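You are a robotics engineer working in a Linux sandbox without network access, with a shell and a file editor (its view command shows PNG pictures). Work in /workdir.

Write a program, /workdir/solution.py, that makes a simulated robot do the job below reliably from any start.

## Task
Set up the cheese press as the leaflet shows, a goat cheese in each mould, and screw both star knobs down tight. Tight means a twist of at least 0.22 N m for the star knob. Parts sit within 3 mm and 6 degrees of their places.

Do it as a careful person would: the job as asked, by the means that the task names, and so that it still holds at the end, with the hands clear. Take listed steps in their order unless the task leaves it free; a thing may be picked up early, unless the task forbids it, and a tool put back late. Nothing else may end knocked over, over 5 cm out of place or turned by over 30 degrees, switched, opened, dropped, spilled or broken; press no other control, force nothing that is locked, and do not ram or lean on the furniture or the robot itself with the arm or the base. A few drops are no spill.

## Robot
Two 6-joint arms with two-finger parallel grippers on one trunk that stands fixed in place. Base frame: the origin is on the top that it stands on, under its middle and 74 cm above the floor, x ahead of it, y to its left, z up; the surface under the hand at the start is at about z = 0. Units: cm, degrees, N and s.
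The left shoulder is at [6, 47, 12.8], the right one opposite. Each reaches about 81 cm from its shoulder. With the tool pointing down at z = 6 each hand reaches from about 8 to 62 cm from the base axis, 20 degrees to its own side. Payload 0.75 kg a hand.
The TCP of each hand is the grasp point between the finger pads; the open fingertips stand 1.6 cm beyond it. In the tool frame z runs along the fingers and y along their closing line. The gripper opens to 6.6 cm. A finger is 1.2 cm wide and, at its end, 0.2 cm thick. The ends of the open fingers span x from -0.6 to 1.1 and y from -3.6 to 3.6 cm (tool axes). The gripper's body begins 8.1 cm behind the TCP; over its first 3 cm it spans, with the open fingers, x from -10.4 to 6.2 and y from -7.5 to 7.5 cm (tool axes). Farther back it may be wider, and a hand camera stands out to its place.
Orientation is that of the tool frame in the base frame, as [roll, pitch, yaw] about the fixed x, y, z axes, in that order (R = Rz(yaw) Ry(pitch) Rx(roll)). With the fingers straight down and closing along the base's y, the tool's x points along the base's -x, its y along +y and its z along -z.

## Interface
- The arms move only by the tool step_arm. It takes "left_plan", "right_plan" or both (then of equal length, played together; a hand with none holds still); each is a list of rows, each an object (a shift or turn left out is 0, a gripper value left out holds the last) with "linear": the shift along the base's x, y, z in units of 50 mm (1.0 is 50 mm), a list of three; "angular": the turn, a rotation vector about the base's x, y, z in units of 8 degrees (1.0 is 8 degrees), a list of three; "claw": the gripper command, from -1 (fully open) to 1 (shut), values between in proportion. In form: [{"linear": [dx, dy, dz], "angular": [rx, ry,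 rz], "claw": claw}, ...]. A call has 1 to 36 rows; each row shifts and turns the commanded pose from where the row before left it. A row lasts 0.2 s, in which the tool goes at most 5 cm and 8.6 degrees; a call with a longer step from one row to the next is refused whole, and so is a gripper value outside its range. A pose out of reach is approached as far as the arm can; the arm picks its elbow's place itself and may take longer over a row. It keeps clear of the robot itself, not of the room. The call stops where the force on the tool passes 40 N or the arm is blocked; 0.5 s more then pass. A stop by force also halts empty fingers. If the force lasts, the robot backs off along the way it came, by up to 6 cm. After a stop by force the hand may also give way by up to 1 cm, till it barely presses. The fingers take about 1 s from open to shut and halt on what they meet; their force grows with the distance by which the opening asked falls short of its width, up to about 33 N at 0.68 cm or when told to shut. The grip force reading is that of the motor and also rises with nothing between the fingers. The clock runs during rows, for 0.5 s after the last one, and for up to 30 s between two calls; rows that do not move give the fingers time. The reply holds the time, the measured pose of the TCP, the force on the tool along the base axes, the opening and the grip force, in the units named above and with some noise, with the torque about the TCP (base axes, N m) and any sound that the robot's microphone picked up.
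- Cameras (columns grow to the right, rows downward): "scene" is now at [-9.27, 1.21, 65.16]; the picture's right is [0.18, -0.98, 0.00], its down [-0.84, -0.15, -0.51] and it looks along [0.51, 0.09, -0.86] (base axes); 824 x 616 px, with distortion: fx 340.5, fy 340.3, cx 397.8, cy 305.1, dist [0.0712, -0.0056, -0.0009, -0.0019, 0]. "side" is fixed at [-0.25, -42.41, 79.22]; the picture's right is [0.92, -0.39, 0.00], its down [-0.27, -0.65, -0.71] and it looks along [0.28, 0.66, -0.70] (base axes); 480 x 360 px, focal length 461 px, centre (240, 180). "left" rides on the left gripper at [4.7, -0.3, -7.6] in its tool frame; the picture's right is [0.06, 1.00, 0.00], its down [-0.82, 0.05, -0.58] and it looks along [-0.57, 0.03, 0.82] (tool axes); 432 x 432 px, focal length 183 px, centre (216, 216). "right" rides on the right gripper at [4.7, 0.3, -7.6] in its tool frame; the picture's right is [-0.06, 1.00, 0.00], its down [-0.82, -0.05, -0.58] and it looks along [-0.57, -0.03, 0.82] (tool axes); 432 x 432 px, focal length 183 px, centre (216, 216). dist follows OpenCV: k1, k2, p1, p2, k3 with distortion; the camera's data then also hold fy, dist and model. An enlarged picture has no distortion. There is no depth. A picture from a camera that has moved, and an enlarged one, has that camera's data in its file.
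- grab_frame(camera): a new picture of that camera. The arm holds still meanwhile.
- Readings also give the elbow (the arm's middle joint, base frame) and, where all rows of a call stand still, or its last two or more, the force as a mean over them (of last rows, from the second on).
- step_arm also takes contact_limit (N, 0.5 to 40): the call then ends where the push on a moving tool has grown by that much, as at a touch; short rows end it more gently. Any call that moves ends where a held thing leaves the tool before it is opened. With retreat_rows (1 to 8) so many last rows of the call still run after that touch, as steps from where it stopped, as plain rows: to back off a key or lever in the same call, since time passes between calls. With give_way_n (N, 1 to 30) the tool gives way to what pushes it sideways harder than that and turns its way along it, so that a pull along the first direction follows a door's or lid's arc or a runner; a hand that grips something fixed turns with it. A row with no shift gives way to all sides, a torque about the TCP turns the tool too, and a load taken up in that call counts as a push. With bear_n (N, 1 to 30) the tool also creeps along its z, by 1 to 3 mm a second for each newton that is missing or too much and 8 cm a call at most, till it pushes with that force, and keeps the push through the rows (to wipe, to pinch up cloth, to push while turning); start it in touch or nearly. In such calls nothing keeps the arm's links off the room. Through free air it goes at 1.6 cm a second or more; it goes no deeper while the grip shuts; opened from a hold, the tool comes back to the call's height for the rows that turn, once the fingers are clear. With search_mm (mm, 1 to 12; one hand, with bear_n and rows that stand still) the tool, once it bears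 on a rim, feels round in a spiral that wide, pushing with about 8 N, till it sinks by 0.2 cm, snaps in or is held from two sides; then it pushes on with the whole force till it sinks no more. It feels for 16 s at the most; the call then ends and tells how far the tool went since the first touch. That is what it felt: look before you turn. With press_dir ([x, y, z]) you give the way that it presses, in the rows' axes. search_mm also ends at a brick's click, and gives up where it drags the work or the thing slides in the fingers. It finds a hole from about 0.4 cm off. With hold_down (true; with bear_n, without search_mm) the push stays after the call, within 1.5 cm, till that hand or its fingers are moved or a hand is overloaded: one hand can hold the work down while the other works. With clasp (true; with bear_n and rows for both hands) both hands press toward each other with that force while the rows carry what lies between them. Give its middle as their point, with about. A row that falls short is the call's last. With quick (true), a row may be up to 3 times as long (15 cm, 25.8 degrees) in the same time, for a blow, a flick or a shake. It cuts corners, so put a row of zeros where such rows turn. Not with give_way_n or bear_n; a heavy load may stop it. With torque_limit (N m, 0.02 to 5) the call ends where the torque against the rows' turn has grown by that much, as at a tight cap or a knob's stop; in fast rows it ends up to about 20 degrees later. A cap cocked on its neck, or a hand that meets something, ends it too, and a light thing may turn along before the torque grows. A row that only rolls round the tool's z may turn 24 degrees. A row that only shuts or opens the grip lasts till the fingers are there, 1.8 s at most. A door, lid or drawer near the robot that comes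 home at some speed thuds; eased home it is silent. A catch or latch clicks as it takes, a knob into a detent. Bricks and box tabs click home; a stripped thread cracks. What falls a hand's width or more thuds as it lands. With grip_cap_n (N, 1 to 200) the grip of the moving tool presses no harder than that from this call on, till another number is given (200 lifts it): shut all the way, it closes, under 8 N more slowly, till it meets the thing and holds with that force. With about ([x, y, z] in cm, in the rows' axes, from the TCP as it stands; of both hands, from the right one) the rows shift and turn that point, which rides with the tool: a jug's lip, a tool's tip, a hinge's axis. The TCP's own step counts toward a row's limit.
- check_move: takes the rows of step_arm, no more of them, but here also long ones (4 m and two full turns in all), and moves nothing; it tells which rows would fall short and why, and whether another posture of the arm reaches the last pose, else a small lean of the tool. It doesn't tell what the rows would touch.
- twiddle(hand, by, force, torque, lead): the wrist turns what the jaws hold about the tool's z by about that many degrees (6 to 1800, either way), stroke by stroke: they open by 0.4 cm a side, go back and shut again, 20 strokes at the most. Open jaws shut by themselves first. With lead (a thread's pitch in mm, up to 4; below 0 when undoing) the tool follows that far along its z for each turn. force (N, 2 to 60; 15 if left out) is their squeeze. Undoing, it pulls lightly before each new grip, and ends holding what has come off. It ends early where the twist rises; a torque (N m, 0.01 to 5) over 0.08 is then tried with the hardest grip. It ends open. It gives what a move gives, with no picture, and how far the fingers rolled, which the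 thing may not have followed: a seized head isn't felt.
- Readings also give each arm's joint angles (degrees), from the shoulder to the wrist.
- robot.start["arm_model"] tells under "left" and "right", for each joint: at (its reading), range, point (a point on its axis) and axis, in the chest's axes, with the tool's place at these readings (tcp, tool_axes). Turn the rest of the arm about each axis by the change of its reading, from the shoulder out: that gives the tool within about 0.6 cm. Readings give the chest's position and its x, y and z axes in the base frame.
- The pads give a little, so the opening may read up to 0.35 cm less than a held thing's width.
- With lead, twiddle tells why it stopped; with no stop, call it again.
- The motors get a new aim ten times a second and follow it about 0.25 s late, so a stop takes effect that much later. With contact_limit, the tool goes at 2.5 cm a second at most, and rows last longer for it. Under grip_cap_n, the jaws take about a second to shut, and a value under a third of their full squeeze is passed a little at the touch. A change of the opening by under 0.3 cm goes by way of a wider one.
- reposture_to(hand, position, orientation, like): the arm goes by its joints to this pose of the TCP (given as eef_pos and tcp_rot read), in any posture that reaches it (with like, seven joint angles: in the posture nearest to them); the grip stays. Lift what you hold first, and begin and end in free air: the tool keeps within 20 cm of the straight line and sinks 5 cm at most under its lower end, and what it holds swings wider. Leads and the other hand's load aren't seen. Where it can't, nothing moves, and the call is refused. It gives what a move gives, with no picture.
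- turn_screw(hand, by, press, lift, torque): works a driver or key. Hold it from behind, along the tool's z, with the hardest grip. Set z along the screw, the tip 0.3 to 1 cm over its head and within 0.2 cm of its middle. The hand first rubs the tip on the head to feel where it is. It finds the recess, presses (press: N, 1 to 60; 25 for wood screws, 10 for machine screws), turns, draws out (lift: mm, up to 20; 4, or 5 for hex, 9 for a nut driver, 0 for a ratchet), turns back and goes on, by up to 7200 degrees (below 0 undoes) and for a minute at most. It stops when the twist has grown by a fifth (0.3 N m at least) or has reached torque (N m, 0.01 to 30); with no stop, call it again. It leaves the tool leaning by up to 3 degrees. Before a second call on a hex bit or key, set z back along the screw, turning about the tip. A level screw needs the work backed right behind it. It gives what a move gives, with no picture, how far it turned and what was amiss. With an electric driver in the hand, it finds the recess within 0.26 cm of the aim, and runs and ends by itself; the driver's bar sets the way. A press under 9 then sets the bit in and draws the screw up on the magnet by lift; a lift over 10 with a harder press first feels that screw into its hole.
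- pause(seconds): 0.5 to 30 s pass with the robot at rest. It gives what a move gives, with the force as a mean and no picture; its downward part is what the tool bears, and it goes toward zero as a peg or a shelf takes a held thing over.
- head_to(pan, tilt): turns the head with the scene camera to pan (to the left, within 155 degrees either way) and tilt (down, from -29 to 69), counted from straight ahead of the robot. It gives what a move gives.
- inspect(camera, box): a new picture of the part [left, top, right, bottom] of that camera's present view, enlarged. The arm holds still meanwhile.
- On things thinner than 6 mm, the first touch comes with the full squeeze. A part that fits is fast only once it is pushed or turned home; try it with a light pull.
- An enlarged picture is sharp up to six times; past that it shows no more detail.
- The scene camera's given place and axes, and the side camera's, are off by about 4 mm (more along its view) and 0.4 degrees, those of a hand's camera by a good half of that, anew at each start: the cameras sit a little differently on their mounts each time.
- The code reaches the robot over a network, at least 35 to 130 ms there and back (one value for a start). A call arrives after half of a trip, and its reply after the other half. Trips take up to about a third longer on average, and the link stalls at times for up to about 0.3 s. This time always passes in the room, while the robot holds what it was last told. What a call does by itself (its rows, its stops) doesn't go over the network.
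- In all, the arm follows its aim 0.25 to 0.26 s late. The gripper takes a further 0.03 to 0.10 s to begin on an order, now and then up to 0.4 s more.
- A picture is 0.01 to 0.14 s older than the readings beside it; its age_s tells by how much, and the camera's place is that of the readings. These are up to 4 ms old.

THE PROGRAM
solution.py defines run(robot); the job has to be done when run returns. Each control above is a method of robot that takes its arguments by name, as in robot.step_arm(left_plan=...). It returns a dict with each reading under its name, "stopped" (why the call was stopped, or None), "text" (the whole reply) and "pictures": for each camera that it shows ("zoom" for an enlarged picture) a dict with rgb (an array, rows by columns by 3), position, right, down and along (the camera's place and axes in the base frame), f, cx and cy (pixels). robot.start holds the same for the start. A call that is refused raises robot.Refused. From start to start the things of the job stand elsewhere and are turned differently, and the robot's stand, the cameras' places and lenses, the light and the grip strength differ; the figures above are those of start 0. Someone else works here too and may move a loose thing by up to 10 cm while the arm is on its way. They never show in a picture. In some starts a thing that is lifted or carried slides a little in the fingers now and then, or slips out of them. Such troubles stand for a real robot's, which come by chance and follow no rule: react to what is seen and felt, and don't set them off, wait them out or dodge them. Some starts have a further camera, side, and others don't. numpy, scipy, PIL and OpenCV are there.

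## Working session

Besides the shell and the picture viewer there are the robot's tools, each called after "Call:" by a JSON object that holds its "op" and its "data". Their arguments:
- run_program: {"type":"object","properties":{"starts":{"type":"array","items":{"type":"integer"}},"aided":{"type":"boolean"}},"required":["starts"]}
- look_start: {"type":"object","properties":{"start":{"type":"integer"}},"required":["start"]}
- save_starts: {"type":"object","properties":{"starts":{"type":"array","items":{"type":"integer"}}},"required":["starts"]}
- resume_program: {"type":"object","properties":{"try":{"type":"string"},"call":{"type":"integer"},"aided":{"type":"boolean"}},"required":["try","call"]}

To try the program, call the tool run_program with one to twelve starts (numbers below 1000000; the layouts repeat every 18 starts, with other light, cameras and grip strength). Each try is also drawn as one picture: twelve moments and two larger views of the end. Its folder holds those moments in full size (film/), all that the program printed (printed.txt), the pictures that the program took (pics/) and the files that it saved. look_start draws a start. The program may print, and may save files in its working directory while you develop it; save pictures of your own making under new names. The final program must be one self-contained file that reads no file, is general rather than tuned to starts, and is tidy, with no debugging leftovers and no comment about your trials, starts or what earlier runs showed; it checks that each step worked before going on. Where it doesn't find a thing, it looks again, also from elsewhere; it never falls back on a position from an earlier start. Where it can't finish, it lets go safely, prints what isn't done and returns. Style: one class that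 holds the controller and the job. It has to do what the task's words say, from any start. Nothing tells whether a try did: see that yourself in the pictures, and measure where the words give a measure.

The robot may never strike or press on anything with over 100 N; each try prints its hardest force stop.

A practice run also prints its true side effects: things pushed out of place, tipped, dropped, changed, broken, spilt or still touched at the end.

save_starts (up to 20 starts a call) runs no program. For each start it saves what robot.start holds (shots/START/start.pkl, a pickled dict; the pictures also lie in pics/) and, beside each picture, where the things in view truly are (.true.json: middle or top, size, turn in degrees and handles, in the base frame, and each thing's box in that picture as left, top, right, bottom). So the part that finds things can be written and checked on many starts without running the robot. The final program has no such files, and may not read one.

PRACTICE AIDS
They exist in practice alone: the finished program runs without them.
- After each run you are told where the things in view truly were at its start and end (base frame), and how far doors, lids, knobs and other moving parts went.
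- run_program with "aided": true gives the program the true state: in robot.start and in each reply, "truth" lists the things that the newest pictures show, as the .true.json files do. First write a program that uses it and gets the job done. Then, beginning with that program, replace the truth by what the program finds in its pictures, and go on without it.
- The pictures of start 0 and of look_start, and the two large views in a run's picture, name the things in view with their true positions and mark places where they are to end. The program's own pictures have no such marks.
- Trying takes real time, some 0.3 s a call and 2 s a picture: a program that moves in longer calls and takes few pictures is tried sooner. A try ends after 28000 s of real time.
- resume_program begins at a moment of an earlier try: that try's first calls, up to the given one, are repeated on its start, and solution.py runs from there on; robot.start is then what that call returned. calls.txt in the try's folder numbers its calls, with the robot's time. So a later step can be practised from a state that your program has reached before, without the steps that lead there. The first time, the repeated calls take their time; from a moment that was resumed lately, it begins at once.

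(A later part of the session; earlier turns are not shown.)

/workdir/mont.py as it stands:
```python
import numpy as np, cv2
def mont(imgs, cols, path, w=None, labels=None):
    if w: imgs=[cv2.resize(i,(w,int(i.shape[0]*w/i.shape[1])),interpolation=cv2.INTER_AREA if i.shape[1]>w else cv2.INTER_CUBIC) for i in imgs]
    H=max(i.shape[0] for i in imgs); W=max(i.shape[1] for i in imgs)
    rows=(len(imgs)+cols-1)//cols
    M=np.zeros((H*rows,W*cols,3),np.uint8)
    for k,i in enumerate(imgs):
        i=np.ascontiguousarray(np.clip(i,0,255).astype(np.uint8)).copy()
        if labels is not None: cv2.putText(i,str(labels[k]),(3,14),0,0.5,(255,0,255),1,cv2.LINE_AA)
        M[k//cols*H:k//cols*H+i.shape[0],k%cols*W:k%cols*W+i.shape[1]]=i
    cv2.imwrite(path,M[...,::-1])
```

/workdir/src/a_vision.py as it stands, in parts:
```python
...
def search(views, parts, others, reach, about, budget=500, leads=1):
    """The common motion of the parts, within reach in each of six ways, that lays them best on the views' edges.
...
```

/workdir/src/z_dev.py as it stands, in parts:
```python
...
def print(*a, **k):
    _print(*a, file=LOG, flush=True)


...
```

```bash
cd /workdir && grep -v -E "steer|lower|via" runs/022_start69/log.txt | cut -c1-190 | head -120
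```

```text
   6    9 leaflet [50.93 13.74] 0.96
   8    9    press [ 0.02 -0.03  0.    0.    0.    0.02] [ 0.15  0.07  0.01 -0.1   0.11  0.01] 0.96 0.69
  10    9    press [-0.01 -0.    0.    0.    0.    0.03] [-0.01 -0.   -0.01  0.   -0.02 -0.  ] 0.97 0.73
  10    9 survey {} bas(20.2,5.7):0.73 pla(34.1,-0.9):0.99 bar(45.8,4.4):1.00 boa(25.3,36.1):0.82 mou(20.7,27.1):0.91 mou(38.7,25.9):0.78 mou(28.3,27.3):0.80 che(33.4,36.2):0.99 che(25.4,36.
  11   16 ======== checkpoint plate
  11   16 plan plate loose right cost 0.7 [34.13 -0.87] yaw 87 [ 0.17  0.   -0.98] 
  14   22 mount right [ 0.11 -0.23 -0.4   0.    0.    0.  ] 0.95
  15   22    look right [-0.41  0.69  0.25  2.8  -1.27 -0.6 ] [0.88] col:0.90 col:0.90 boa:0.92 bar:0.93 pla:0.90 bas:0.83
  18   26    look right [-0.07 -0.03 -0.3  -0.3  -0.36  0.24] [0.8] [ 0.01 -0.04  0.    0.    0.   -0.01] *pla:0.99 col:1.00 col:0.73 kno:0.48 kno:0.63 spr:0.95 spr:0.67 che:0.92 che:0.99 ch
  22   28    look right [ 0.04  0.05 -0.05 -0.01  0.05  0.17] [0.77] [0.04 0.02 0.   0.   0.   0.05] *pla:0.97 col:1.00 col:0.87 kno:0.41 kno:0.56 spr:0.73 spr:0.57 che:0.87 che:1.00 che:0.8
  33   38   gripped plate 6.12 24.9
  36   40     in hand [ 0.   -0.01  0.03 -0.03 -0.14 -0.12] 0.96 319
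  37   44 DROP plate [20.31  5.93 15.1 ]
  39   47 MISHAP the plate has slipped out of the fingers
Trouble: the plate has slipped out of the fingers.
  45   59    press [0.01 0.   0.   0.   0.   0.03] [-0.01  0.   -0.   -0.   -0.01 -0.  ] 0.96 0.74
  45   59    stray plate 1.0 [20.05  5.93  4.25] [0. 0. 1.]
  45   59 survey {} bas(20.2,5.7):0.74 bar(45.8,4.4):1.00 boa(25.3,36.0):0.86 mou(20.7,27.1):0.93 mou(38.7,25.9):0.78 mou(28.3,27.3):0.79 che(33.4,36.2):0.95 che(25.4,36.1):0.98 che(17.3,36.
  46   74 ======== checkpoint plate
  49   80 mount left [-0.04  0.03 -0.06  0.    0.    0.  ] 0.98
  50   80    look left [-0.29  0.04  0.11 -1.82  1.43  2.28] [0.83] kno:0.98 kno:0.98 fol:0.93 fol:0.84 che:1.00 che:0.96 che:0.97 mou:0.66 mou:0.67 mou:0.90 boa:0.98 bar:0.96 bas:0.82
  53   85    look left [-0.14  0.12 -0.04 -0.05  0.17 -0.13] [0.84] col:1.00 col:0.68 bas:0.93
  53   85    stray plate 0.99 [19.97  6.01  4.41] [ 0. -0.  1.]
  57   93    look left [-0.01  0.03  0.03  0.03 -0.02  0.09] [0.8] [-0.02 -0.01  0.05 -0.01  0.01 -0.05] *pla:0.96 col:1.00 col:0.56 bas:0.92
  57   93   examine plate True free 0.96 dz 0.56 tilt 0.1 seated 0.94 [-0.04  0.12]
  58   95 ======== checkpoint mould
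  58   95 plan mould loose left cost 0.0 [38.73 25.8 ] yaw -30 [ 0.  0. -1.] 
  61  100    look left [ 0.03  0.01 -0.1  -0.13 -0.13  0.18] [0.79] [-0.07  0.11  0.    0.    0.    0.  ] *mou:0.96 kno:0.83 kno:1.00 spr:0.73 che:0.96 mou:1.00 boa:0.93 bar:1.00
  64  101    look left [-0.04 -0.04 -0.02  0.17 -0.33  0.05] [0.91] [-0.03  0.01  0.    0.    0.    0.  ] *mou:0.79 kno:0.86 kno:0.95 spr:0.76 che:1.00 mou:1.00 boa:0.95 bar:0.99
  73  110   gripped mould 5.13 14.9
  76  111     in hand [ 0.05  0.06  0.03 -0.33  0.12  0.  ] 0.75 203
  78  116     in hand [ 0.03  0.   -0.06 -0.19 -0.21  0.  ] 0.81 100
  78  116    look left [ 0.01 -0.11  0.03  0.15  0.02 -0.1 ] [0.75] pla:0.33 col:1.00 col:0.78 mou:0.72 bar:1.00 bas:0.81
  81  117     in hand [-0.02  0.    0.02 -0.08 -0.26 -0.  ] 0.8 174
  81  117    look left [ 0.02 -0.09  0.02  0.21  0.08  0.01] [0.7] pla:0.37 col:1.00 col:0.63 mou:0.72 bar:1.00 bas:0.76
  95  128     in hand [ -1.1    0.01   0.8    0.15 -14.02   0.  ] 0.46 166
  96  129   sunk mould (0, 0, 0) z 0.1 left -0.13
 100  132    look left [-0.06  0.11 -0.23  0.04 -0.48 -0.05] [0.78] [ 0.54  0.31  0.66  1.81 -9.26 -0.45] *mou:0.85 pla:0.73 col:0.95 col:0.71 mou:0.58 bar:1.00 bas:0.65
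 100  132   examine mould True free 0.85 dz 0.66 tilt 9.4 seated 0.51 [-0.1  -0.03]
 100  132 MISHAP the mould does not sit in its place
Trouble: the mould does not sit in its place.
 105  144    press [ 0.02  0.02  0.    0.    0.   -0.01] [ 0.01  0.02  0.   -0.   -0.    0.  ] 0.95 0.73
 105  144 survey {} bas(20.2,5.7):0.73 bar(45.8,4.4):1.00 boa(25.3,36.1):0.92 mou(20.8,27.1):0.92 mou?(19.4,12.6):0.85 mou(28.3,27.4):0.81 che(33.4,36.2):0.96 che(25.4,36.1):0.98 che(17.4,36
 106  146 ======== checkpoint mould
 106  146 plan mould stray left cost 0.0 [19.39 12.63] yaw -64 [ 0.  0. -1.] 
 109  153    look left [ 0.09  0.04 -0.   -0.07  0.07 -0.02] [0.76] [0.02 0.07 0.07 0.98 0.84 0.18] *mou:0.83 pla:0.81 col:1.00 kno:0.78 kno:0.79 mou:0.68 mou:0.67 bar:0.99 bas:0.64
 112  155    look left [-0.01  0.02 -0.16  0.02 -0.29 -0.05] [0.7] [ 0.04 -0.06 -0.12 -1.2  -0.82 -0.22] *mou:0.84 pla:0.66 col:0.67 kno:0.92 kno:0.59 spr:0.74 mou:0.74 bar:0.94 bas:0.66
 125  167   gripped mould 5.02 11.6
 128  168     in hand [ 0.06  0.02  0.01  0.24  0.66 -0.  ] 0.8 201
 129  170 DROP mould [19.24 12.45  7.32]
 131  174 MISHAP the mould has slipped out of the fingers
Trouble: the mould has slipped out of the fingers.
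 137  186    press [0.02 0.02 0.   0.   0.   0.  ] [ 0.01  0.01 -0.   -0.   -0.    0.  ] 0.89 0.7
 137  186    stray mould 0.99 [19.17 12.51  5.63] [-0.02 -0.01  1.  ]
 137  186 survey {} bas(20.3,5.7):0.70 bar(45.8,4.4):1.00 boa(25.3,36.1):0.88 mou(20.8,27.1):0.94 mou(28.3,27.4):0.79 che(33.4,36.2):0.97 che(25.4,36.1):0.98 che(17.4,36.0):0.97 fol(30.0,45.
 138  197 ======== checkpoint mould
 141  205    look left [ 0.04  0.02  0.05 -0.05 -0.07 -0.1 ] [0.77] pla:0.60 col:0.98 col:0.86 col:0.84 mou:0.74 mou:0.81 bar:1.00 bas:0.64
 141  205    stray mould 0.98 [18.95 12.51  5.9 ] [ 0.   -0.01  1.  ]
 145  211    look left [ 0.    0.04 -0.06 -0.08 -0.05 -0.02] [0.85] [ 0.01 -0.03 -0.07 -0.41  0.25 -0.  ] *mou:0.85 pla:0.73 col:0.98 col:0.94 col:0.76 mou:0.73 mou:0.63 bar:1.00 bas:0.65
 145  211   examine mould True free 0.85 dz 0.22 tilt 0.4 seated 0.52 [-0.07  0.27]
 146  213 ======== checkpoint mould
 146  213 plan mould stray left cost 0.0 [18.95 12.5 ] yaw -118 [ 0.  0. -1.] 
 149  217    look left [ 0.04 -0.03 -0.09  0.34  0.05  0.28] [0.61] [ 0.1  -0.06  0.03 -0.07 -1.59 -0.01] *mou:0.88 pla:0.88 col:1.00 bas:0.41
 152  219    look left [-0.02  0.04 -0.03  0.04  0.18  0.36] [0.64] [-0.15  0.04 -0.02 -0.09  1.03 -0.01] *mou:0.80 pla:0.80 bas:0.34
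 160  227   gripped mould 5.05 12.5
 163  228     in hand [ 0.12  0.02  0.11 -0.01  0.26  0.  ] 0.8 200
 165  232     in hand [ 0.02 -0.   -0.03  0.34  0.57 -0.  ] 0.89 99
 165  232    look left [ 0.01 -0.11  0.17  0.05 -0.   -0.37] [0.75] pla:0.61 col:0.84 col:0.70 mou:0.63 bar:1.00 bas:0.76
 168  233     in hand [-0.01 -0.    0.02 -0.03 -0.03  0.  ] 0.84 169
 168  233    look left [-0.   -0.02  0.02 -0.01 -0.04  0.03] [0.76] pla:0.56 col:0.97 col:0.76 mou:0.64 bar:1.00 bas:0.77
 179  242     in hand [ 0.07 -0.   -0.34  0.03  0.58 -0.  ] 0.78 194
 179  242   BLOCKED mould (0, 0, 0) z 0.1 left 0.41
 183  244     in hand [-0.02 -0.   -0.02 -0.16 -0.35  0.  ] 0.87 157
 183  244    look left [-0.02 -0.01  0.01  0.03 -0.01  0.03] [0.74] pla:0.53 col:1.00 col:0.67 mou:0.83 bar:1.00 bas:0.74
 195  253     in hand [-0.45 -0.03 -0.7   0.48 -8.46 -0.  ] 0.62 181
 195  253   BLOCKED mould (0, 0, 0) z 0.1 left 1.16
 199  255     in hand [-0.04 -0.04 -0.    1.1  -1.12  0.08] 0.86 163
 199  255    look left [-0.02 -0.01 -0.01 -0.01 -0.05  0.05] [0.76] pla:0.47 col:1.00 col:0.92 mou:0.63 mou:0.88 bar:0.98 bas:0.78
 199  255 MISHAP the mould has turned in the fingers
Trouble: the mould has turned in the fingers.
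 201  260 lay aside mould [ 4.5 14.5] ['0.0', '0.0', '0.0', '0.0', '0.0', '0.0', '0.1', '0.0', '0.0', '0.0']
 203  263     in hand [-0.02 -0.01  0.01  0.19 -0.19  0.02] 0.79 96
 203  263    look left [-0.11 -0.05  0.04 -0.21  0.14  0.01] [0.45, 0.44] bar:0.23 bas:0.91
 206  264     in hand [ 0.   -0.    0.01  0.02  0.04  0.  ] 0.84 165
 206  264    look left [-0.02  0.   -0.02 -0.01  0.05 -0.02] [0.42, 0.43] bar:0.17 bas:0.93
 215  270     in hand [ 0.   -0.   -0.    0.01  0.02  0.  ] 0.8 194
 215  270   sunk mould (0, 0, 0) z 0.0 left -0.07
 219  273    look left [-0.04 -0.05  0.08  0.21 -0.07  0.07] [0.64] [-0.02 -0.02 -0.03 -0.15 -0.08 -0.  ] *mou:0.78 pla:0.26 mou:0.73 bas:0.96
 219  273   examine mould False free 0.78 dz -0.03 tilt 0.2 seated 0.78 [-0.01  0.  ]
 222  282    press [0.03 0.01 0.   0.   0.   0.  ] [ 0.03  0.01 -0.    0.   -0.    0.  ] 0.94 0.72
 222  282    gone mould [ 4.51 14.4   0.  ] 0.51
 222  282 survey {} bas(20.3,5.7):0.72 bar(45.9,4.4):0.99 boa(25.3,36.1):0.88 mou(20.8,27.1):0.93 mou(28.4,27.4):0.79 che(33.5,36.2):0.97 che(25.4,36.1):0.98 che(17.4,36.0):0.96 fol(30.0,45.
 223  284 ======== checkpoint mould
 223  284 plan mould loose left cost 0.0 [ 4.7  14.48] yaw -90 [ 0.  0. -1.] 
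 226  293    look left [ 0.04  0.04  0.01 -0.11  0.06  0.11] [0.73] [-0.13 -0.04  0.    0.    0.    0.  ] *mou:0.93 pla:0.35 bas:0.91
 229  295    look left [-0.06 -0.09  0.06  0.16 -0.01  0.01] [0.73] [-0.05 -0.04  0.    0.    0.    0.  ] *mou:0.75 pla:0.14 bas:0.94
 238  304   gripped mould 5.13 14.5
 241  305     in hand [-0.07  0.02 -0.05 -0.01 -0.12  0.  ] 0.78 199
 243  308     in hand [ 0.03 -0.   -0.06  0.29  0.48 -0.  ] 0.88 96
 243  308    look left [ 0.05  0.02 -0.04 -0.02 -0.19 -0.07] [0.78] pla:0.60 col:0.98 col:0.70 mou:0.72 mou:0.92 bar:1.00 bas:0.78
 245  308     in hand [-0.01 -0.01  0.02  0.08  0.05 -0.  ] 0.86 162
 245  308    look left [-0.   -0.   -0.    0.03  0.01  0.  ] [0.79] pla:0.56 col:1.00 col:0.67 mou:0.84 mou:0.92 bar:1.00 bas:0.81
 257  317     in hand [ 0.03  0.01 -0.17 -0.3  -0.13  0.  ] 0.77 195
 257  317   BLOCKED mould (0, 0, 0) z 0.1 left 0.36
 261  319     in hand [ 0.02  0.   -0.    0.09  0.63 -0.  ] 0.89 158
 261  319    look left [ 0.01  0.03  0.02  0.07  0.01 -0.01] [0.78] pla:0.58 col:0.83 col:0.70 mou:0.83 mou:1.00 bar:1.00 bas:0.83
 277  331     in hand [ 0.05  0.   -0.32 -0.17  0.43  0.  ] 0.7 190
 277  331   BLOCKED mould (0, 0, 0) z 0.1 left 0.34
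 281  333     in hand [ 0.    0.01 -0.05 -0.15 -0.14  0.  ] 0.88 148
 281  333    look left [-0.01 -0.01 -0.03 -0.05 -0.04 -0.03] [0.77] pla:0.52 col:0.98 col:0.73 mou:0.76 bar:1.00 bas:0.75
 294  342     in hand [ 0.04  0.02 -0.13 -0.21  0.36  0.  ] 0.75 187
 294  342   sunk mould (0, 0.12, 0) z 0.1 left 0.32
 298  345    look left [ 0.04  0.08 -0.22  0.11 -0.37 -0.1 ] [0.79] [0.05 0.12 0.19 0.53 0.28 0.01] *mou:0.86 pla:0.79 col:0.97 col:0.71 mou:0.83 mou:0.67 bar:0.99 bas:0.64
 298  345   examine mould True free 0.86 dz 0.19 tilt 0.6 seated 0.79 [-0.06 -0.09]
 299  348 ======== checkpoint mould
 299  348 plan mould loose left cost 0.0 [28.36 27.39] yaw -30 [ 0.  0. -1.] 
 302  352    look left [ 0.15 -0.01  0.1  -0.15  0.23  0.07] [0.78] [0.08 0.05 0.   0.   0.   0.  ] *mou:0.94 pla:0.28 col:0.83 kno:0.78 kno:0.91 spr:0.85 spr:0.84 fol:1.00 che:0.98 che:1.00
 305  354    look left [-0.05  0.02 -0.03  0.01 -0.03 -0.08] [0.81] [-0.06  0.    0.    0.    0.    0.  ] *mou:0.80 col:0.95 kno:0.75 kno:0.71 spr:0.77 spr:0.68 che:0.97 che:0.96 mou:0.85 bo
 317  365   gripped mould 5.09 14.7
 320  366     in hand [ 0.04  0.04  0.   -0.1  -0.06 -0.  ] 0.78 201
```

```bash
cd /workdir && python3 - <<'E'
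import re,glob,collections,numpy as np
D=collections.defaultdict(list)
for f in sorted(glob.glob('runs/0[12][0-9]_start*/log.txt')):
    for l in open(f):
        m=re.search(r'examine (\w+) (True|False) free ([\d.]+) dz ([-\d.]+) tilt ([\d.]+) seated ([\d.]+)',l)
        if m: D[m[1],m[2]].append((float(m[4]),float(m[5]),float(m[3]),float(m[6]),f.split('/')[1]))
for k,v in sorted(D.items()):
    a=np.array([x[:4] for x in v])
    print(k,len(v),'dz pct',np.percentile(a[:,0],[0,5,25,50,75,95,100]).round(2),'tilt',np.percentile(a[:,1],[50,95,100]).round(1))
print(sorted(D['plate','True']))
print(sorted(D['bar','True']))
E
sed -n 1,140p src/a2_find.py
```

```text
('bar', 'False') 6 dz pct [-0.09 -0.07  0.    0.18  0.65  1.17  1.3 ] tilt [16.3 18.9 19.4]
('bar', 'True') 21 dz pct [-0.39 -0.39 -0.35 -0.23 -0.05  0.    0.38] tilt [0.6 3.7 3.9]
('cheese', 'False') 1 dz pct [-0.02 -0.02 -0.02 -0.02 -0.02 -0.02 -0.02] tilt [0.3 0.3 0.3]
('cheese', 'True') 68 dz pct [-0.17 -0.14 -0.07 -0.05  0.    0.28  0.4 ] tilt [ 2.2  7.4 15.6]
('collar', 'False') 4 dz pct [-0.77 -0.77 -0.75 -0.67 -0.44 -0.07  0.02] tilt [2.  2.2 2.2]
('collar', 'True') 84 dz pct [-0.53 -0.31 -0.17 -0.08 -0.01  0.12  0.56] tilt [ 1.3 14.9 19.4]
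('follower', 'True') 63 dz pct [-0.35 -0.24 -0.05  0.01  0.09  0.23  0.28] tilt [1.6 2.4 3.4]
('knob', 'False') 49 dz pct [-0.59 -0.5  -0.24 -0.09  0.1   0.46  0.49] tilt [ 0.8 24.7 24.9]
('mould', 'False') 1 dz pct [-0.03 -0.03 -0.03 -0.03 -0.03 -0.03 -0.03] tilt [0.2 0.2 0.2]
('mould', 'True') 74 dz pct [-0.07 -0.06 -0.03  0.    0.03  0.17  0.66] tilt [0.5 1.1 9.4]
('plate', 'False') 7 dz pct [0.46 0.46 0.46 0.47 0.48 0.48 0.48] tilt [6.3 6.4 6.4]
('plate', 'True') 25 dz pct [-0.06 -0.06  0.    0.02  0.08  0.29  0.56] tilt [0.3 0.6 0.8]
('spring', 'False') 21 dz pct [-0.32 -0.22 -0.13 -0.07  0.01  0.04  0.05] tilt [0.7 1.1 1.2]
('spring', 'True') 42 dz pct [-0.29 -0.26 -0.13  0.35  0.54  0.67  0.78] tilt [1.  2.3 3.1]
[(-0.06, 0.2, 0.98, 0.98, '018_start19'), (-0.06, 0.3, 0.98, 0.99, '018_start27'), (-0.05, 0.3, 0.98, 0.98, '018_start21'), (-0.05, 0.3, 0.99, 0.95, '021_start45'), (-0.03, 0.0, 0.98, 0.98, '021_start46'), (-0.03, 0.1, 0.98, 0.98, '021_start51'), (0.0, 0.3, 0.97, 0.98, '022_start68'), (0.0, 0.3, 0.98, 0.99, '022_start70'), (0.01, 0.2, 0.99, 0.99, '018_start26'), (0.01, 0.3, 0.98, 0.98, '021_start44'), (0.02, 0.2, 0.98, 0.98, '018_start28'), (0.02, 0.2, 0.99, 0.99, '021_start43'), (0.02, 0.4, 0.98, 0.98, '022_start47'), (0.03, 0.3, 0.99, 0.98, '018_start32'), (0.04, 0.3, 0.98, 0.99, '021_start48'), (0.05, 0.2, 0.97, 0.98, '021_start42'), (0.06, 0.3, 0.99, 0.99, '021_start49'), (0.08, 0.3, 0.98, 0.98, '018_start23'), (0.08, 0.4, 0.98, 0.98, '021_start50'), (0.08, 0.7, 0.97, 0.94, '018_start18'), (0.1, 0.4, 0.99, 0.99, '018_start22'), (0.1, 0.4, 0.99, 0.99, '021_start41'), (0.11, 0.4, 0.98, 0.98, '018_start24'), (0.33, 0.8, 0.98, 0.85, '021_start40'), (0.56, 0.1, 0.96, 0.94, '022_start69')]
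[(-0.39, 1.6, 0.66, 0.57, '021_start44'), (-0.39, 3.4, 0.62, 0.59, '021_start45'), (-0.38, 0.2, 0.69, 0.65, '018_start18'), (-0.37, 0.2, 0.71, 0.52, '018_start23'), (-0.37, 3.7, 0.69, 0.66, '021_start42'), (-0.35, 0.5, 0.65, 0.64, '021_start51'), (-0.3, 0.8, 0.67, 0.6, '021_start50'), (-0.3, 3.9, 0.64, 0.63, '018_start27'), (-0.27, 1.1, 0.74, 0.69, '018_start24'), (-0.27, 2.9, 0.79, 0.61, '018_start26'), (-0.23, 0.7, 0.67, 0.61, '018_start28'), (-0.22, 0.1, 0.64, 0.66, '021_start46'), (-0.13, 1.3, 0.53, 0.53, '021_start41'), (-0.1, 0.3, 0.68, 0.7, '018_start19'), (-0.06, 0.6, 0.74, 0.75, '021_start49'), (-0.05, 0.3, 0.65, 0.66, '018_start32'), (-0.04, 0.3, 0.88, 0.88, '021_start43'), (-0.01, 0.3, 0.79, 0.78, '021_start48'), (-0.01, 0.6, 0.8, 0.82, '018_start22'), (0.0, 0.4, 0.77, 0.78, '021_start40'), (0.38, 2.0, 0.67, 0.64, '018_start21')]


# ---------------------------------------------------------------- finding parts anywhere on the table

CELL = 0.25
TABLE = np.stack(np.meshgrid(np.arange(0, 64, CELL), np.arange(-38, 62, CELL), [0], indexing='ij'), -1)[:, :, 0]
# Colours against the table's, in log units: brightness, red over green, yellow over blue.
HUE_AXES = np.float32([(1 / 6, 1 / 6, 1 / 6), (1, -1, 0), (0.5, 0.5, -1)])
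HUES = {'table': (0, 0, 0), 'wood': (-0.12, 0.16, 0.24), 'teal': (-0.15, -0.5, -0.43), 'grey': (-0.33, -0.07, -0.15),
        'cream': (0.18, -0.05, 0.05), 'yellow': (-0.1, 0.11, 0.55), 'red': (-0.33, 0.54, 0.16),
        'blue': (-0.18, -0.29, -0.49)}
# For each kind, in the order of search: its colour, and the height at which that fills its footprint.
LOOKS = {'base': ('wood', BASE_TOP), 'plate': ('teal', 1), 'bar': ('wood', 1.2), 'board': ('blue', 1),
         'mould': ('grey', 5.6), 'cheese': ('cream', 3.8), 'follower': ('yellow', 0.75), 'spring': ('red', 1.8),
         'knob': ('grey', 1.9), 'collar': ('grey', 0.5)}
# The colours that a pale part may also show, with the light on its side.
PALE = {'mould': ('cream', 'table'), 'cheese': ('table',)}
# The tilts in which a lost part of each kind is looked for.
TILTS = {'mould': (0, 22, 45, 68, 90, 115, 180), 'cheese': (0, 22, 45, 68, 90), 'follower': (0, 25, 50, 85, 113, 150),
         'spring': (0, 35, 65, 90), 'collar': (0, 25, 55, 90), 'knob': (0, 25, 50, 90, 150, 180)}


def beside(part, points):
    """For each solid of a part and each point, the level distance between them, and the solids' tops."""
    gaps, tops = [], []
    for s in SHAPES[part.kind]:
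        if not s.solid:
            continue
        corners = put(part.T, rims(s))
        tops.append(corners[:, 2].max())
        if s.r and abs(part.T[2, 2]) > 0.999:
            gaps.append(np.linalg.norm(points[..., :2] - corners[:, :2].mean(0), axis=-1) - s.r)
            continue
        x, y = part.T[:2, 2 if s.r else 0]
        axes = np.array([(x, -y), (y, x)]) / np.hypot(x, y)
        Q, corners = points[..., :2] @ axes, corners[:, :2] @ axes
        gaps.append(np.linalg.norm(Q - np.clip(Q, corners.min(0), corners.max(0)), axis=-1))
    return np.array(gaps), np.array(tops)


def part_points(kind):
    return np.vstack([rims(s)[::1 if s.half else 3] * (k, k, 1) for s in SHAPES[kind] if s.solid for k in (0.5, 1)])


def lowest(part):
    return put(part.T, part_points(part.kind))[:, 2].min()


def overlaps(a, b):
    """Whether two parts would fill the same space."""
    for p, q in ((a, b), (b, a)):
        points = put(p.T, rims(SHAPES[p.kind][0]) * (0.8, 0.8, 1))
        gaps, tops = beside(q, points)
        if ((gaps < 0.01) & (tops[:, None] > points[:, 2].min() + 0.3)).any() and lowest(q) < points[:, 2].max() - 0.3:
            return True
    return False


def stand(part, others):
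    """Sets a part on the board where it is over it, else on the table."""
    raised = any(o.kind == 'board' and beside(o, part.T[:3, 3])[0][0] < 0.01 for o in others)
    part.T[2, 3] = raised * height('board')


def silhouette(view, clouds, grow=0):
    """The pixels that lie between the points of any of these clouds."""
    inside = np.zeros_like(view.free)
    for points in clouds:
        points = points[(points - view.T[:3, 3]) @ view.T[:3, 2] > 1]
        if len(points):
            hull = cv2.convexHull(np.clip(project(view, points), -9000, 9000).astype(np.int32))
            cv2.fillConvexPoly(inside, hull, 1)
            cv2.polylines(inside, [hull], True, 1, 1 + 2 * int(grow))
    return inside > 0


def clouds_of(parts):
    return [put(p.T, rims(s)) for p in parts for s in SHAPES[p.kind] if s.solid]


def cover(view, clouds):
    """Marks what lies between the points of each cloud as hidden."""
    view.free[silhouette(view, clouds, 1 + view.f / 160)] = 0


def read_colours(view, known):
    """Notes how likely each pixel of a view is to show each colour; the bare table is the measure."""
    hues = cv2.resize(view.log, None, fx=0.5, fy=0.5, interpolation=cv2.INTER_AREA) @ HUE_AXES.T
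    pixels = project(view, TABLE[::3, ::3])
    shown = in_view(view, pixels, 0) & (sample(np.float32(silhouette(view, clouds_of(known), 3)), pixels) == 0)
    if shown.sum() > 100:
        hues -= np.median(sample(hues, pixels / 2)[shown], 0)
        seen = sample(hues, pixels / 2)[shown]
        bare = (np.abs(seen) < (0.2, 0.05, 0.06)).all(1)
        a, b, c = np.linalg.lstsq(np.c_[pixels[shown] / 2, np.ones(len(seen))][bare], seen[bare, 0], rcond=None)[0]
        v, u = np.indices(hues.shape[:2])
        hues[..., 0] -= a * u + b * v + c
    votes = {name: 1 / (((hues - np.float32(hue)) ** 2).sum(2) + 0.002) ** 2 for name, hue in HUES.items()}
    total = sum(votes.values())
    view.colours = {name: vote / total for name, vote in votes.items()}


def colour_map(view, *names):
    return cv2.resize(sum(view.colours[name] for name in names), view.free.shape[::-1])


def stencil(kind, yaw):
    """Weights that sum a map over the kind's footprint, less a band around it."""
    solid = SHAPES[kind][0]
    n = int(np.abs(solid.rim).max() * 1.1 / CELL) + 6
    grid = np.stack(np.meshgrid(*[np.arange(-n, n + 1) * CELL] * 2, indexing='ij'), -1) @ pose(turn=(0, 0, yaw))[:2, :2]
    outside = (np.abs(grid) - solid.half).max(2) if solid.half else np.linalg.norm(grid, axis=2) - solid.r
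    inner, band = outside < -0.1, (outside > 0.3) & (outside < 1.1)
    return np.float32(inner / inner.sum() - 0.7 * band / band.sum())


def candidates(views, maps, kind, foot):
    """The likeliest places for upright parts of this kind, with how well the views' maps fit there."""
    share, count = np.zeros((2,) + TABLE.shape[:2], np.float32)
    for view, likeness in zip(views, maps):
        pixels = project(view, TABLE + (0, 0, foot + LOOKS[kind][1]))
        shown = in_view(view, pixels, 0)
        share += shown * sample(likeness, pixels)
        count += shown
    share /= np.maximum(count, 1)
    yaws = np.arange(0, 180, 4) if SHAPES[kind][0].half else [0]
    sums = np.stack([cv2.filter2D(share, -1, stencil(kind, yaw), borderType=cv2.BORDER_CONSTANT) for yaw in yaws])
    best = sums.max(0)
    for _ in range(3 if len(yaws) > 1 else 14):
        cell = np.unravel_index(best.argmax(), best.shape)
        if best[cell] < 0.12:
            return
        yield new_part(kind, pose(TABLE[cell] + (0, 0, foot), (0, 0, yaws[sums[:, cell[0], cell[1]].argmax()]))), best[cell]
        best[np.linalg.norm(TABLE - TABLE[cell], axis=2) < 2.5] = 0


def find_parts(views, wanted, known, least=0.6):
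    """Up to the wanted number of each kind that stand on the table or the board, apart from the known parts."""
    found = []
    for view in views:
```

```bash
cd /workdir && grep -v -E "steer|lower|via" runs/022_start66/log.txt | cut -c1-170 | head -90; echo; grep -v -E "steer|lower|via" runs/022_start63/log.txt | cut -c1-170 | grep -E "plan|DROP|MISHAP|probe|turned|stray|examine|lay"
```

```text
   6   10 leaflet [51.09 12.52] 0.99
   8   10    press [-0.02 -0.03  0.    0.    0.    0.2 ] [ 0.08  0.15 -0.04 -0.2   0.06  0.04] 0.96 0.88
  10   10    press [-0.01  0.    0.    0.    0.    0.02] [ 0.03 -0.01  0.01  0.02  0.03 -0.  ] 0.99 0.8
  10   10 survey {} bas(21.2,2.8):0.80 pla(33.6,-0.6):0.97 bar(45.3,3.5):0.97 boa(32.6,35.2):0.70 mou(5.8,15.6):0.96 mou(37.4,26.2):0.82 mou(28.7,24.8):0.87 che(40.7,35.0
  11   18 ======== checkpoint knob
  13   18    press [-0.    0.    0.    0.    0.   -0.05] [-0.01 -0.   -0.    0.   -0.01  0.  ] 0.99 0.9
  13   18 plan knob loose left cost 4.3 [34.29 15.71] yaw -58 [ 0.34  0.   -0.94] [  7.5 -12.5]
  16   24 mount left [-0.18  0.15  0.15  0.    0.    0.  ] 0.94
  17   24    look left [-0.94 -1.03 -0.21 -2.93 -1.25 -1.58] [0.92] kno:0.91 kno:1.00 fol:0.96 fol:0.84 che:0.99 che:1.00 che:1.00 mou:0.99 mou:0.85 mou:0.96 boa:1.00 bar
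  20   29    look left [ 0.33  0.45 -0.3   0.3  -0.44  0.22] [0.86] [ 0.06  0.08  0.    0.    0.   -0.33] *kno:0.98 col:1.00 col:0.94 col:0.96 kno:0.70 spr:0.97 spr:0.98 
  23   31    look left [-0.   -0.   -0.05 -0.01 -0.12 -0.01] [0.84] [ 0.03 -0.02  0.    0.    0.    0.06] *kno:0.80 col:0.89 col:0.97 col:0.94 kno:0.69 spr:0.89 spr:0.96 
  30   38   gripped knob 3.56 27.8
  33   39     in hand [-0.03  0.01 -0.12  0.16 -2.91 -0.09] 0.6 76
  34   44 DROP knob [18.37 -7.18  6.93]
  36   47 MISHAP the knob has slipped out of the fingers
Trouble: the knob has slipped out of the fingers.
  42   59    press [-0.    0.    0.    0.    0.    0.02] [ 0.01 -0.    0.    0.01  0.01 -0.  ] 0.99 0.83
  42   59    stray knob 0.86 [19.71 -6.04  1.38] [0.35 0.67 0.66]
  42   59 survey {} bas(21.2,2.8):0.83 pla(33.6,-0.6):0.97 bar(45.3,3.5):0.97 boa(32.6,35.2):0.67 mou(5.8,15.6):0.96 mou(37.4,26.2):0.82 mou(28.7,24.8):0.89 che(40.7,35.0
  43   66 ======== checkpoint knob
  46   75    look left [-0.08 -0.05 -0.01  0.   -0.02 -0.  ] [0.95] pla:1.00 bas:0.97
  46   75    stray knob 0.82 [18.89 -8.1   1.41] [0.53 0.53 0.66]
  50   81    look left [-0.02 -0.13 -0.07  0.2  -0.07  0.27] [0.94] [  0.92   0.41  -0.15   1.12 -17.6   18.99] *kno:0.52 pla:1.00 bas:0.96
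  51   83 ======== checkpoint knob
  53   83    press [0.01 0.01 0.   0.   0.   0.04] [-0.    0.   -0.   -0.   -0.    0.01] 1.0 0.87
  53   83 MISHAP no knob can be brought to its place
Trouble: no knob can be brought to its place.
  58   98    press [-0.02 -0.01  0.    0.    0.   -0.04] [ 0.01 -0.    0.    0.01  0.01  0.  ] 0.99 0.82
  58   98    gone knob [19.23 -8.28  0.53] 0.11
  58   98    stray knob 0.89 [19.68 -6.05  1.37] [0.35 0.69 0.64]
  58   98 survey {} bas(21.2,2.8):0.82 pla(33.6,-0.5):0.97 bar(45.3,3.6):0.98 boa(32.6,35.2):0.64 mou(5.7,15.6):0.94 mou(37.4,26.2):0.83 mou(28.7,24.8):0.89 che(40.6,35.0
  59  106 ======== checkpoint knob
  62  114    look left [ 0.01  0.04  0.03  0.03  0.04 -0.05] [0.9] pla:1.00 bas:0.97
  62  114    stray knob 0.83 [ 20.35 -12.15   1.32] [-0.05 -0.76  0.65]
  66  130 mount right [-0.51  0.15  0.29  0.    0.    0.  ] 0.9
  67  130    look right [-0.65 -0.43 -0.06  0.53  1.88 -3.24] [0.84] col:0.87 col:1.00 mou:0.62 mou:0.85 boa:0.98 bar:0.98 pla:0.92 bas:0.87
  71  138    look right [ 0.03  0.09  0.06 -0.06 -0.22 -0.17] [0.72] [ 0.36 -0.25  0.22 -0.4   1.38 -2.13] *kno:0.22 col:0.84 col:1.00 mou:0.68 mou:0.83 boa:0.96 bar:0.69
  71  138 MISHAP the knob is not where it was expected
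Trouble: the knob is not where it was expected.
  76  148    press [-0.    0.    0.    0.    0.    0.01] [ 0.   -0.   -0.    0.01  0.01 -0.  ] 0.99 0.84
  76  148    stray knob 0.85 [19.46 -5.6   1.37] [ 0.42 -0.1   0.9 ]
  76  148 survey {} bas(21.2,2.8):0.84 pla(33.6,-0.5):0.97 bar(45.3,3.6):0.96 boa(32.6,35.2):0.68 mou(5.7,15.6):0.94 mou(37.3,26.2):0.84 mou(28.7,24.8):0.88 che(40.6,35.0
  77  155 ======== checkpoint knob
  80  163    look left [-0.03  0.01  0.01 -0.02  0.04  0.01] [0.92] col:0.92 pla:1.00 bas:0.96
  80  163    stray knob 0.84 [19.26 -9.05  1.89] [ 0.39  0.92 -0.  ]
  84  170    look left [ 0.01 -0.06 -0.    0.07 -0.12  0.1 ] [0.94] [ 0.24 -0.6   0.27 -8.15  0.59 -1.41] *kno:0.38 pla:1.00 bas:0.98
  84  170 MISHAP the knob is not where it was expected
Trouble: the knob is not where it was expected.
  89  181    press [-0.   -0.    0.    0.    0.    0.02] [ 0. -0.  0.  0.  0. -0.] 0.99 0.8
  89  181    stray knob 0.89 [19.67 -6.1   1.37] [0.34 0.72 0.61]
  89  181 survey {} bas(21.2,2.8):0.80 pla(33.6,-0.5):0.98 bar(45.3,3.6):0.97 boa(32.6,35.2):0.68 mou(5.7,15.6):0.94 mou(37.3,26.2):0.83 mou(28.7,24.8):0.89 che(40.6,35.0
  90  189 ======== checkpoint knob
  93  196    look left [ 0.    0.02  0.02  0.01  0.02 -0.02] [0.92] pla:1.00 bas:0.94
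  93  196    stray knob 0.89 [19.66 -9.05  1.44] [-0.02 -0.75  0.66]
  97  203    look left [-0.05 -0.03 -0.    0.05 -0.09  0.06] [0.94] [-0.27  0.45 -0.23  1.24  5.33 -5.2 ] *kno:0.45 pla:1.00 bas:0.95
  98  204 ======== checkpoint knob
 100  204    press [ 0.01  0.01  0.    0.    0.   -0.  ] [-0.    0.   -0.   -0.   -0.    0.01] 0.88 0.84
 100  204 MISHAP no knob can be brought to its place
Trouble: no knob can be brought to its place.
 105  220    press [-0.02 -0.    0.    0.    0.   -0.02] [ 0. -0.  0.  0.  0.  0.] 0.99 0.82
 105  220    gone knob [19.42 -7.77  0.48] 0.28
 105  220    stray knob 0.92 [19.86 -6.08  1.16] [0.32 0.69 0.65]
 105  220 survey {} bas(21.2,2.8):0.82 pla(33.6,-0.5):0.98 bar(45.3,3.6):0.97 boa(32.6,35.2):0.69 mou(5.7,15.6):0.94 mou(37.3,26.2):0.85 mou(28.7,24.8):0.90 che(40.6,35.0
 106  226 ======== checkpoint knob
 109  234    look left [ 0.    0.03  0.02 -0.    0.04 -0.02] [0.93] pla:1.00 bas:0.97
 109  234    stray knob 0.95 [20.21 -8.2   1.99] [-0.23 -0.38 -0.89]
 113  241    look left [-0.03 -0.02 -0.03  0.08 -0.02  0.03] [0.93] [-0.39  0.43 -0.5   0.    0.    0.  ] pla:1.00 bas:0.97
 113  241 MISHAP the knob is not where it was expected
Trouble: the knob is not where it was expected.
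 118  252    press [-0.    0.    0.    0.    0.   -0.01] [ 0.   -0.    0.    0.01  0.    0.  ] 0.99 0.82
 118  252    stray knob 0.89 [19.53 -6.1   1.52] [0.36 0.73 0.58]
 118  252 survey {} bas(21.2,2.8):0.82 pla(33.6,-0.5):0.96 bar(45.3,3.6):0.95 boa(32.6,35.2):0.69 mou(5.7,15.7):0.86 mou(37.3,26.2):0.80 mou(28.7,24.8):0.87 che(40.6,35.0
 119  260 ======== checkpoint knob
 122  267    look left [ 0.01  0.02  0.   -0.01  0.06  0.03] [0.93] pla:1.00 bas:0.97
 122  267    stray knob 0.92 [19.11 -8.63  1.29] [0.64 0.42 0.64]
 126  275    look left [-0.02 -0.04 -0.01 -0.01 -0.11  0.02] [0.94] [-0.05  0.6  -0.45  4.75  6.05 13.18] *kno:0.94 pla:1.00 bas:0.98
 127  276 ======== checkpoint knob
 129  276    press [0.02 0.01 0.   0.   0.   0.01] [-0. -0. -0. -0. -0. -0.] 0.96 0.9
 129  276 MISHAP no knob can be brought to its place
Trouble: no knob can be brought to its place.
 134  291    press [-0.02 -0.    0.    0.    0.   -0.01] [ 0. -0.  0.  0.  0.  0.] 0.99 0.84
 134  291 survey {} bas(21.2,2.8):0.84 pla(33.6,-0.5):0.96 bar(45.3,3.6):0.96 boa(32.6,35.2):0.69 mou(5.7,15.6):0.98 mou(37.3,26.2):0.80 mou(28.7,24.8):0.89 che(40.6,35.0
 135  294 ======== checkpoint knob
 138  302    look left [ 0.03  0.   -0.   -0.02 -0.02  0.06] [0.93] pla:1.00 bas:0.93
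 138  302    stray knob 0.86 [17.95 -7.44  1.32] [-0.61 -0.43  0.66]
 142  309    look left [-0.   -0.05 -0.04 -0.02  0.02  0.  ] [0.96] [-0.02 -0.38 -0.02 -3.48  6.77 -6.5 ] *kno:0.72 pla:1.00 bas:0.96
 143  310 ======== checkpoint knob
 145  310    press [0.01 0.01 0.   0.   0.   0.01] [-0.    0.   -0.    0.    0.    0.01] 1.0 0.87
 145  310 MISHAP no knob can be brought to its place
Trouble: no knob can be brought to its place.

  13   18 plan knob loose left cost 4.3 [45.91 24.49] yaw 19 [ 0.34  0.   -0.94] [  7.5 -12.5]
  35   43 DROP knob [42.72 14.5   7.52]
  37   46 MISHAP the knob has slipped out of the fingers
  43   56    stray knob 0.83 [39.61 12.69  1.85] [0.47 0.88 0.05]
  47   71    stray knob 0.84 [41.14 13.76  1.53] [ 0.51 -0.54  0.67]
  54   80 plan knob stray left cost 11.8 [40.48 14.31] yaw -23 [ 0.67  0.   -0.74] [  7.5 -12.5]
  95  125   examine knob False free 0.89 dz 0.31 tilt 2.6 seated 0.75 [0.03 0.04]
  98  126 plan knob loose right cost 0.0 [  7.5  -12.56] yaw 70 [ 0.  0. -1.] 
 143  182   probe right 0.45 90 [-0.    0.44 -0.06] rim 0.20
 154  191   probe right 0 0 [-0.03  0.09 -0.35] rim -0.06
 157  197   turned True depth 0.37
 174  217 plan knob loose left cost 0.0 [31.88 18.2 ] yaw -12 [ 0.  0. -1.] 
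 207  261   probe left 0.45 90 [-0.03  0.43  0.2 ] rim 0.20
 219  272   probe left 0 0 [-0.04  0.04 -0.06] rim 0.20
 222  277   turned True depth 0.32
```

```bash
cd /workdir && cat ovs.py | head -30; ls runs/022_start66 | head; python3 ovs.py 022 3 66:42 66:46 66:50 66:126 66:109 66:142 && python3 -c "
from PIL import Image; print(Image.open('pics/a.png').size)"
```

```text
import sys,cv2
from mont import mont
ims=[];lab=[]
for a in sys.argv[3:]:
    s,n,*k=a.split(':'); im=cv2.imread(f'runs/{sys.argv[1]}_start{s}/ov/{int(n):04d}_{k[0] if k else 0}.jpg')[...,::-1]
    w=432 if im.shape[0]==432 else 824
    for j in range(0,im.shape[1],w):
        if len(k)<2 or int(k[1])==j//w: ims.append(im[:,j:j+w]); lab.append(a)
c=int(sys.argv[2]); mont(ims,c,'pics/a.png',labels=lab,w=1728//c)
calls.txt
ck
film
film.png
log.txt
ov
pics
plays.pkl
printed.txt
solution.py
(1728, 2304)
```

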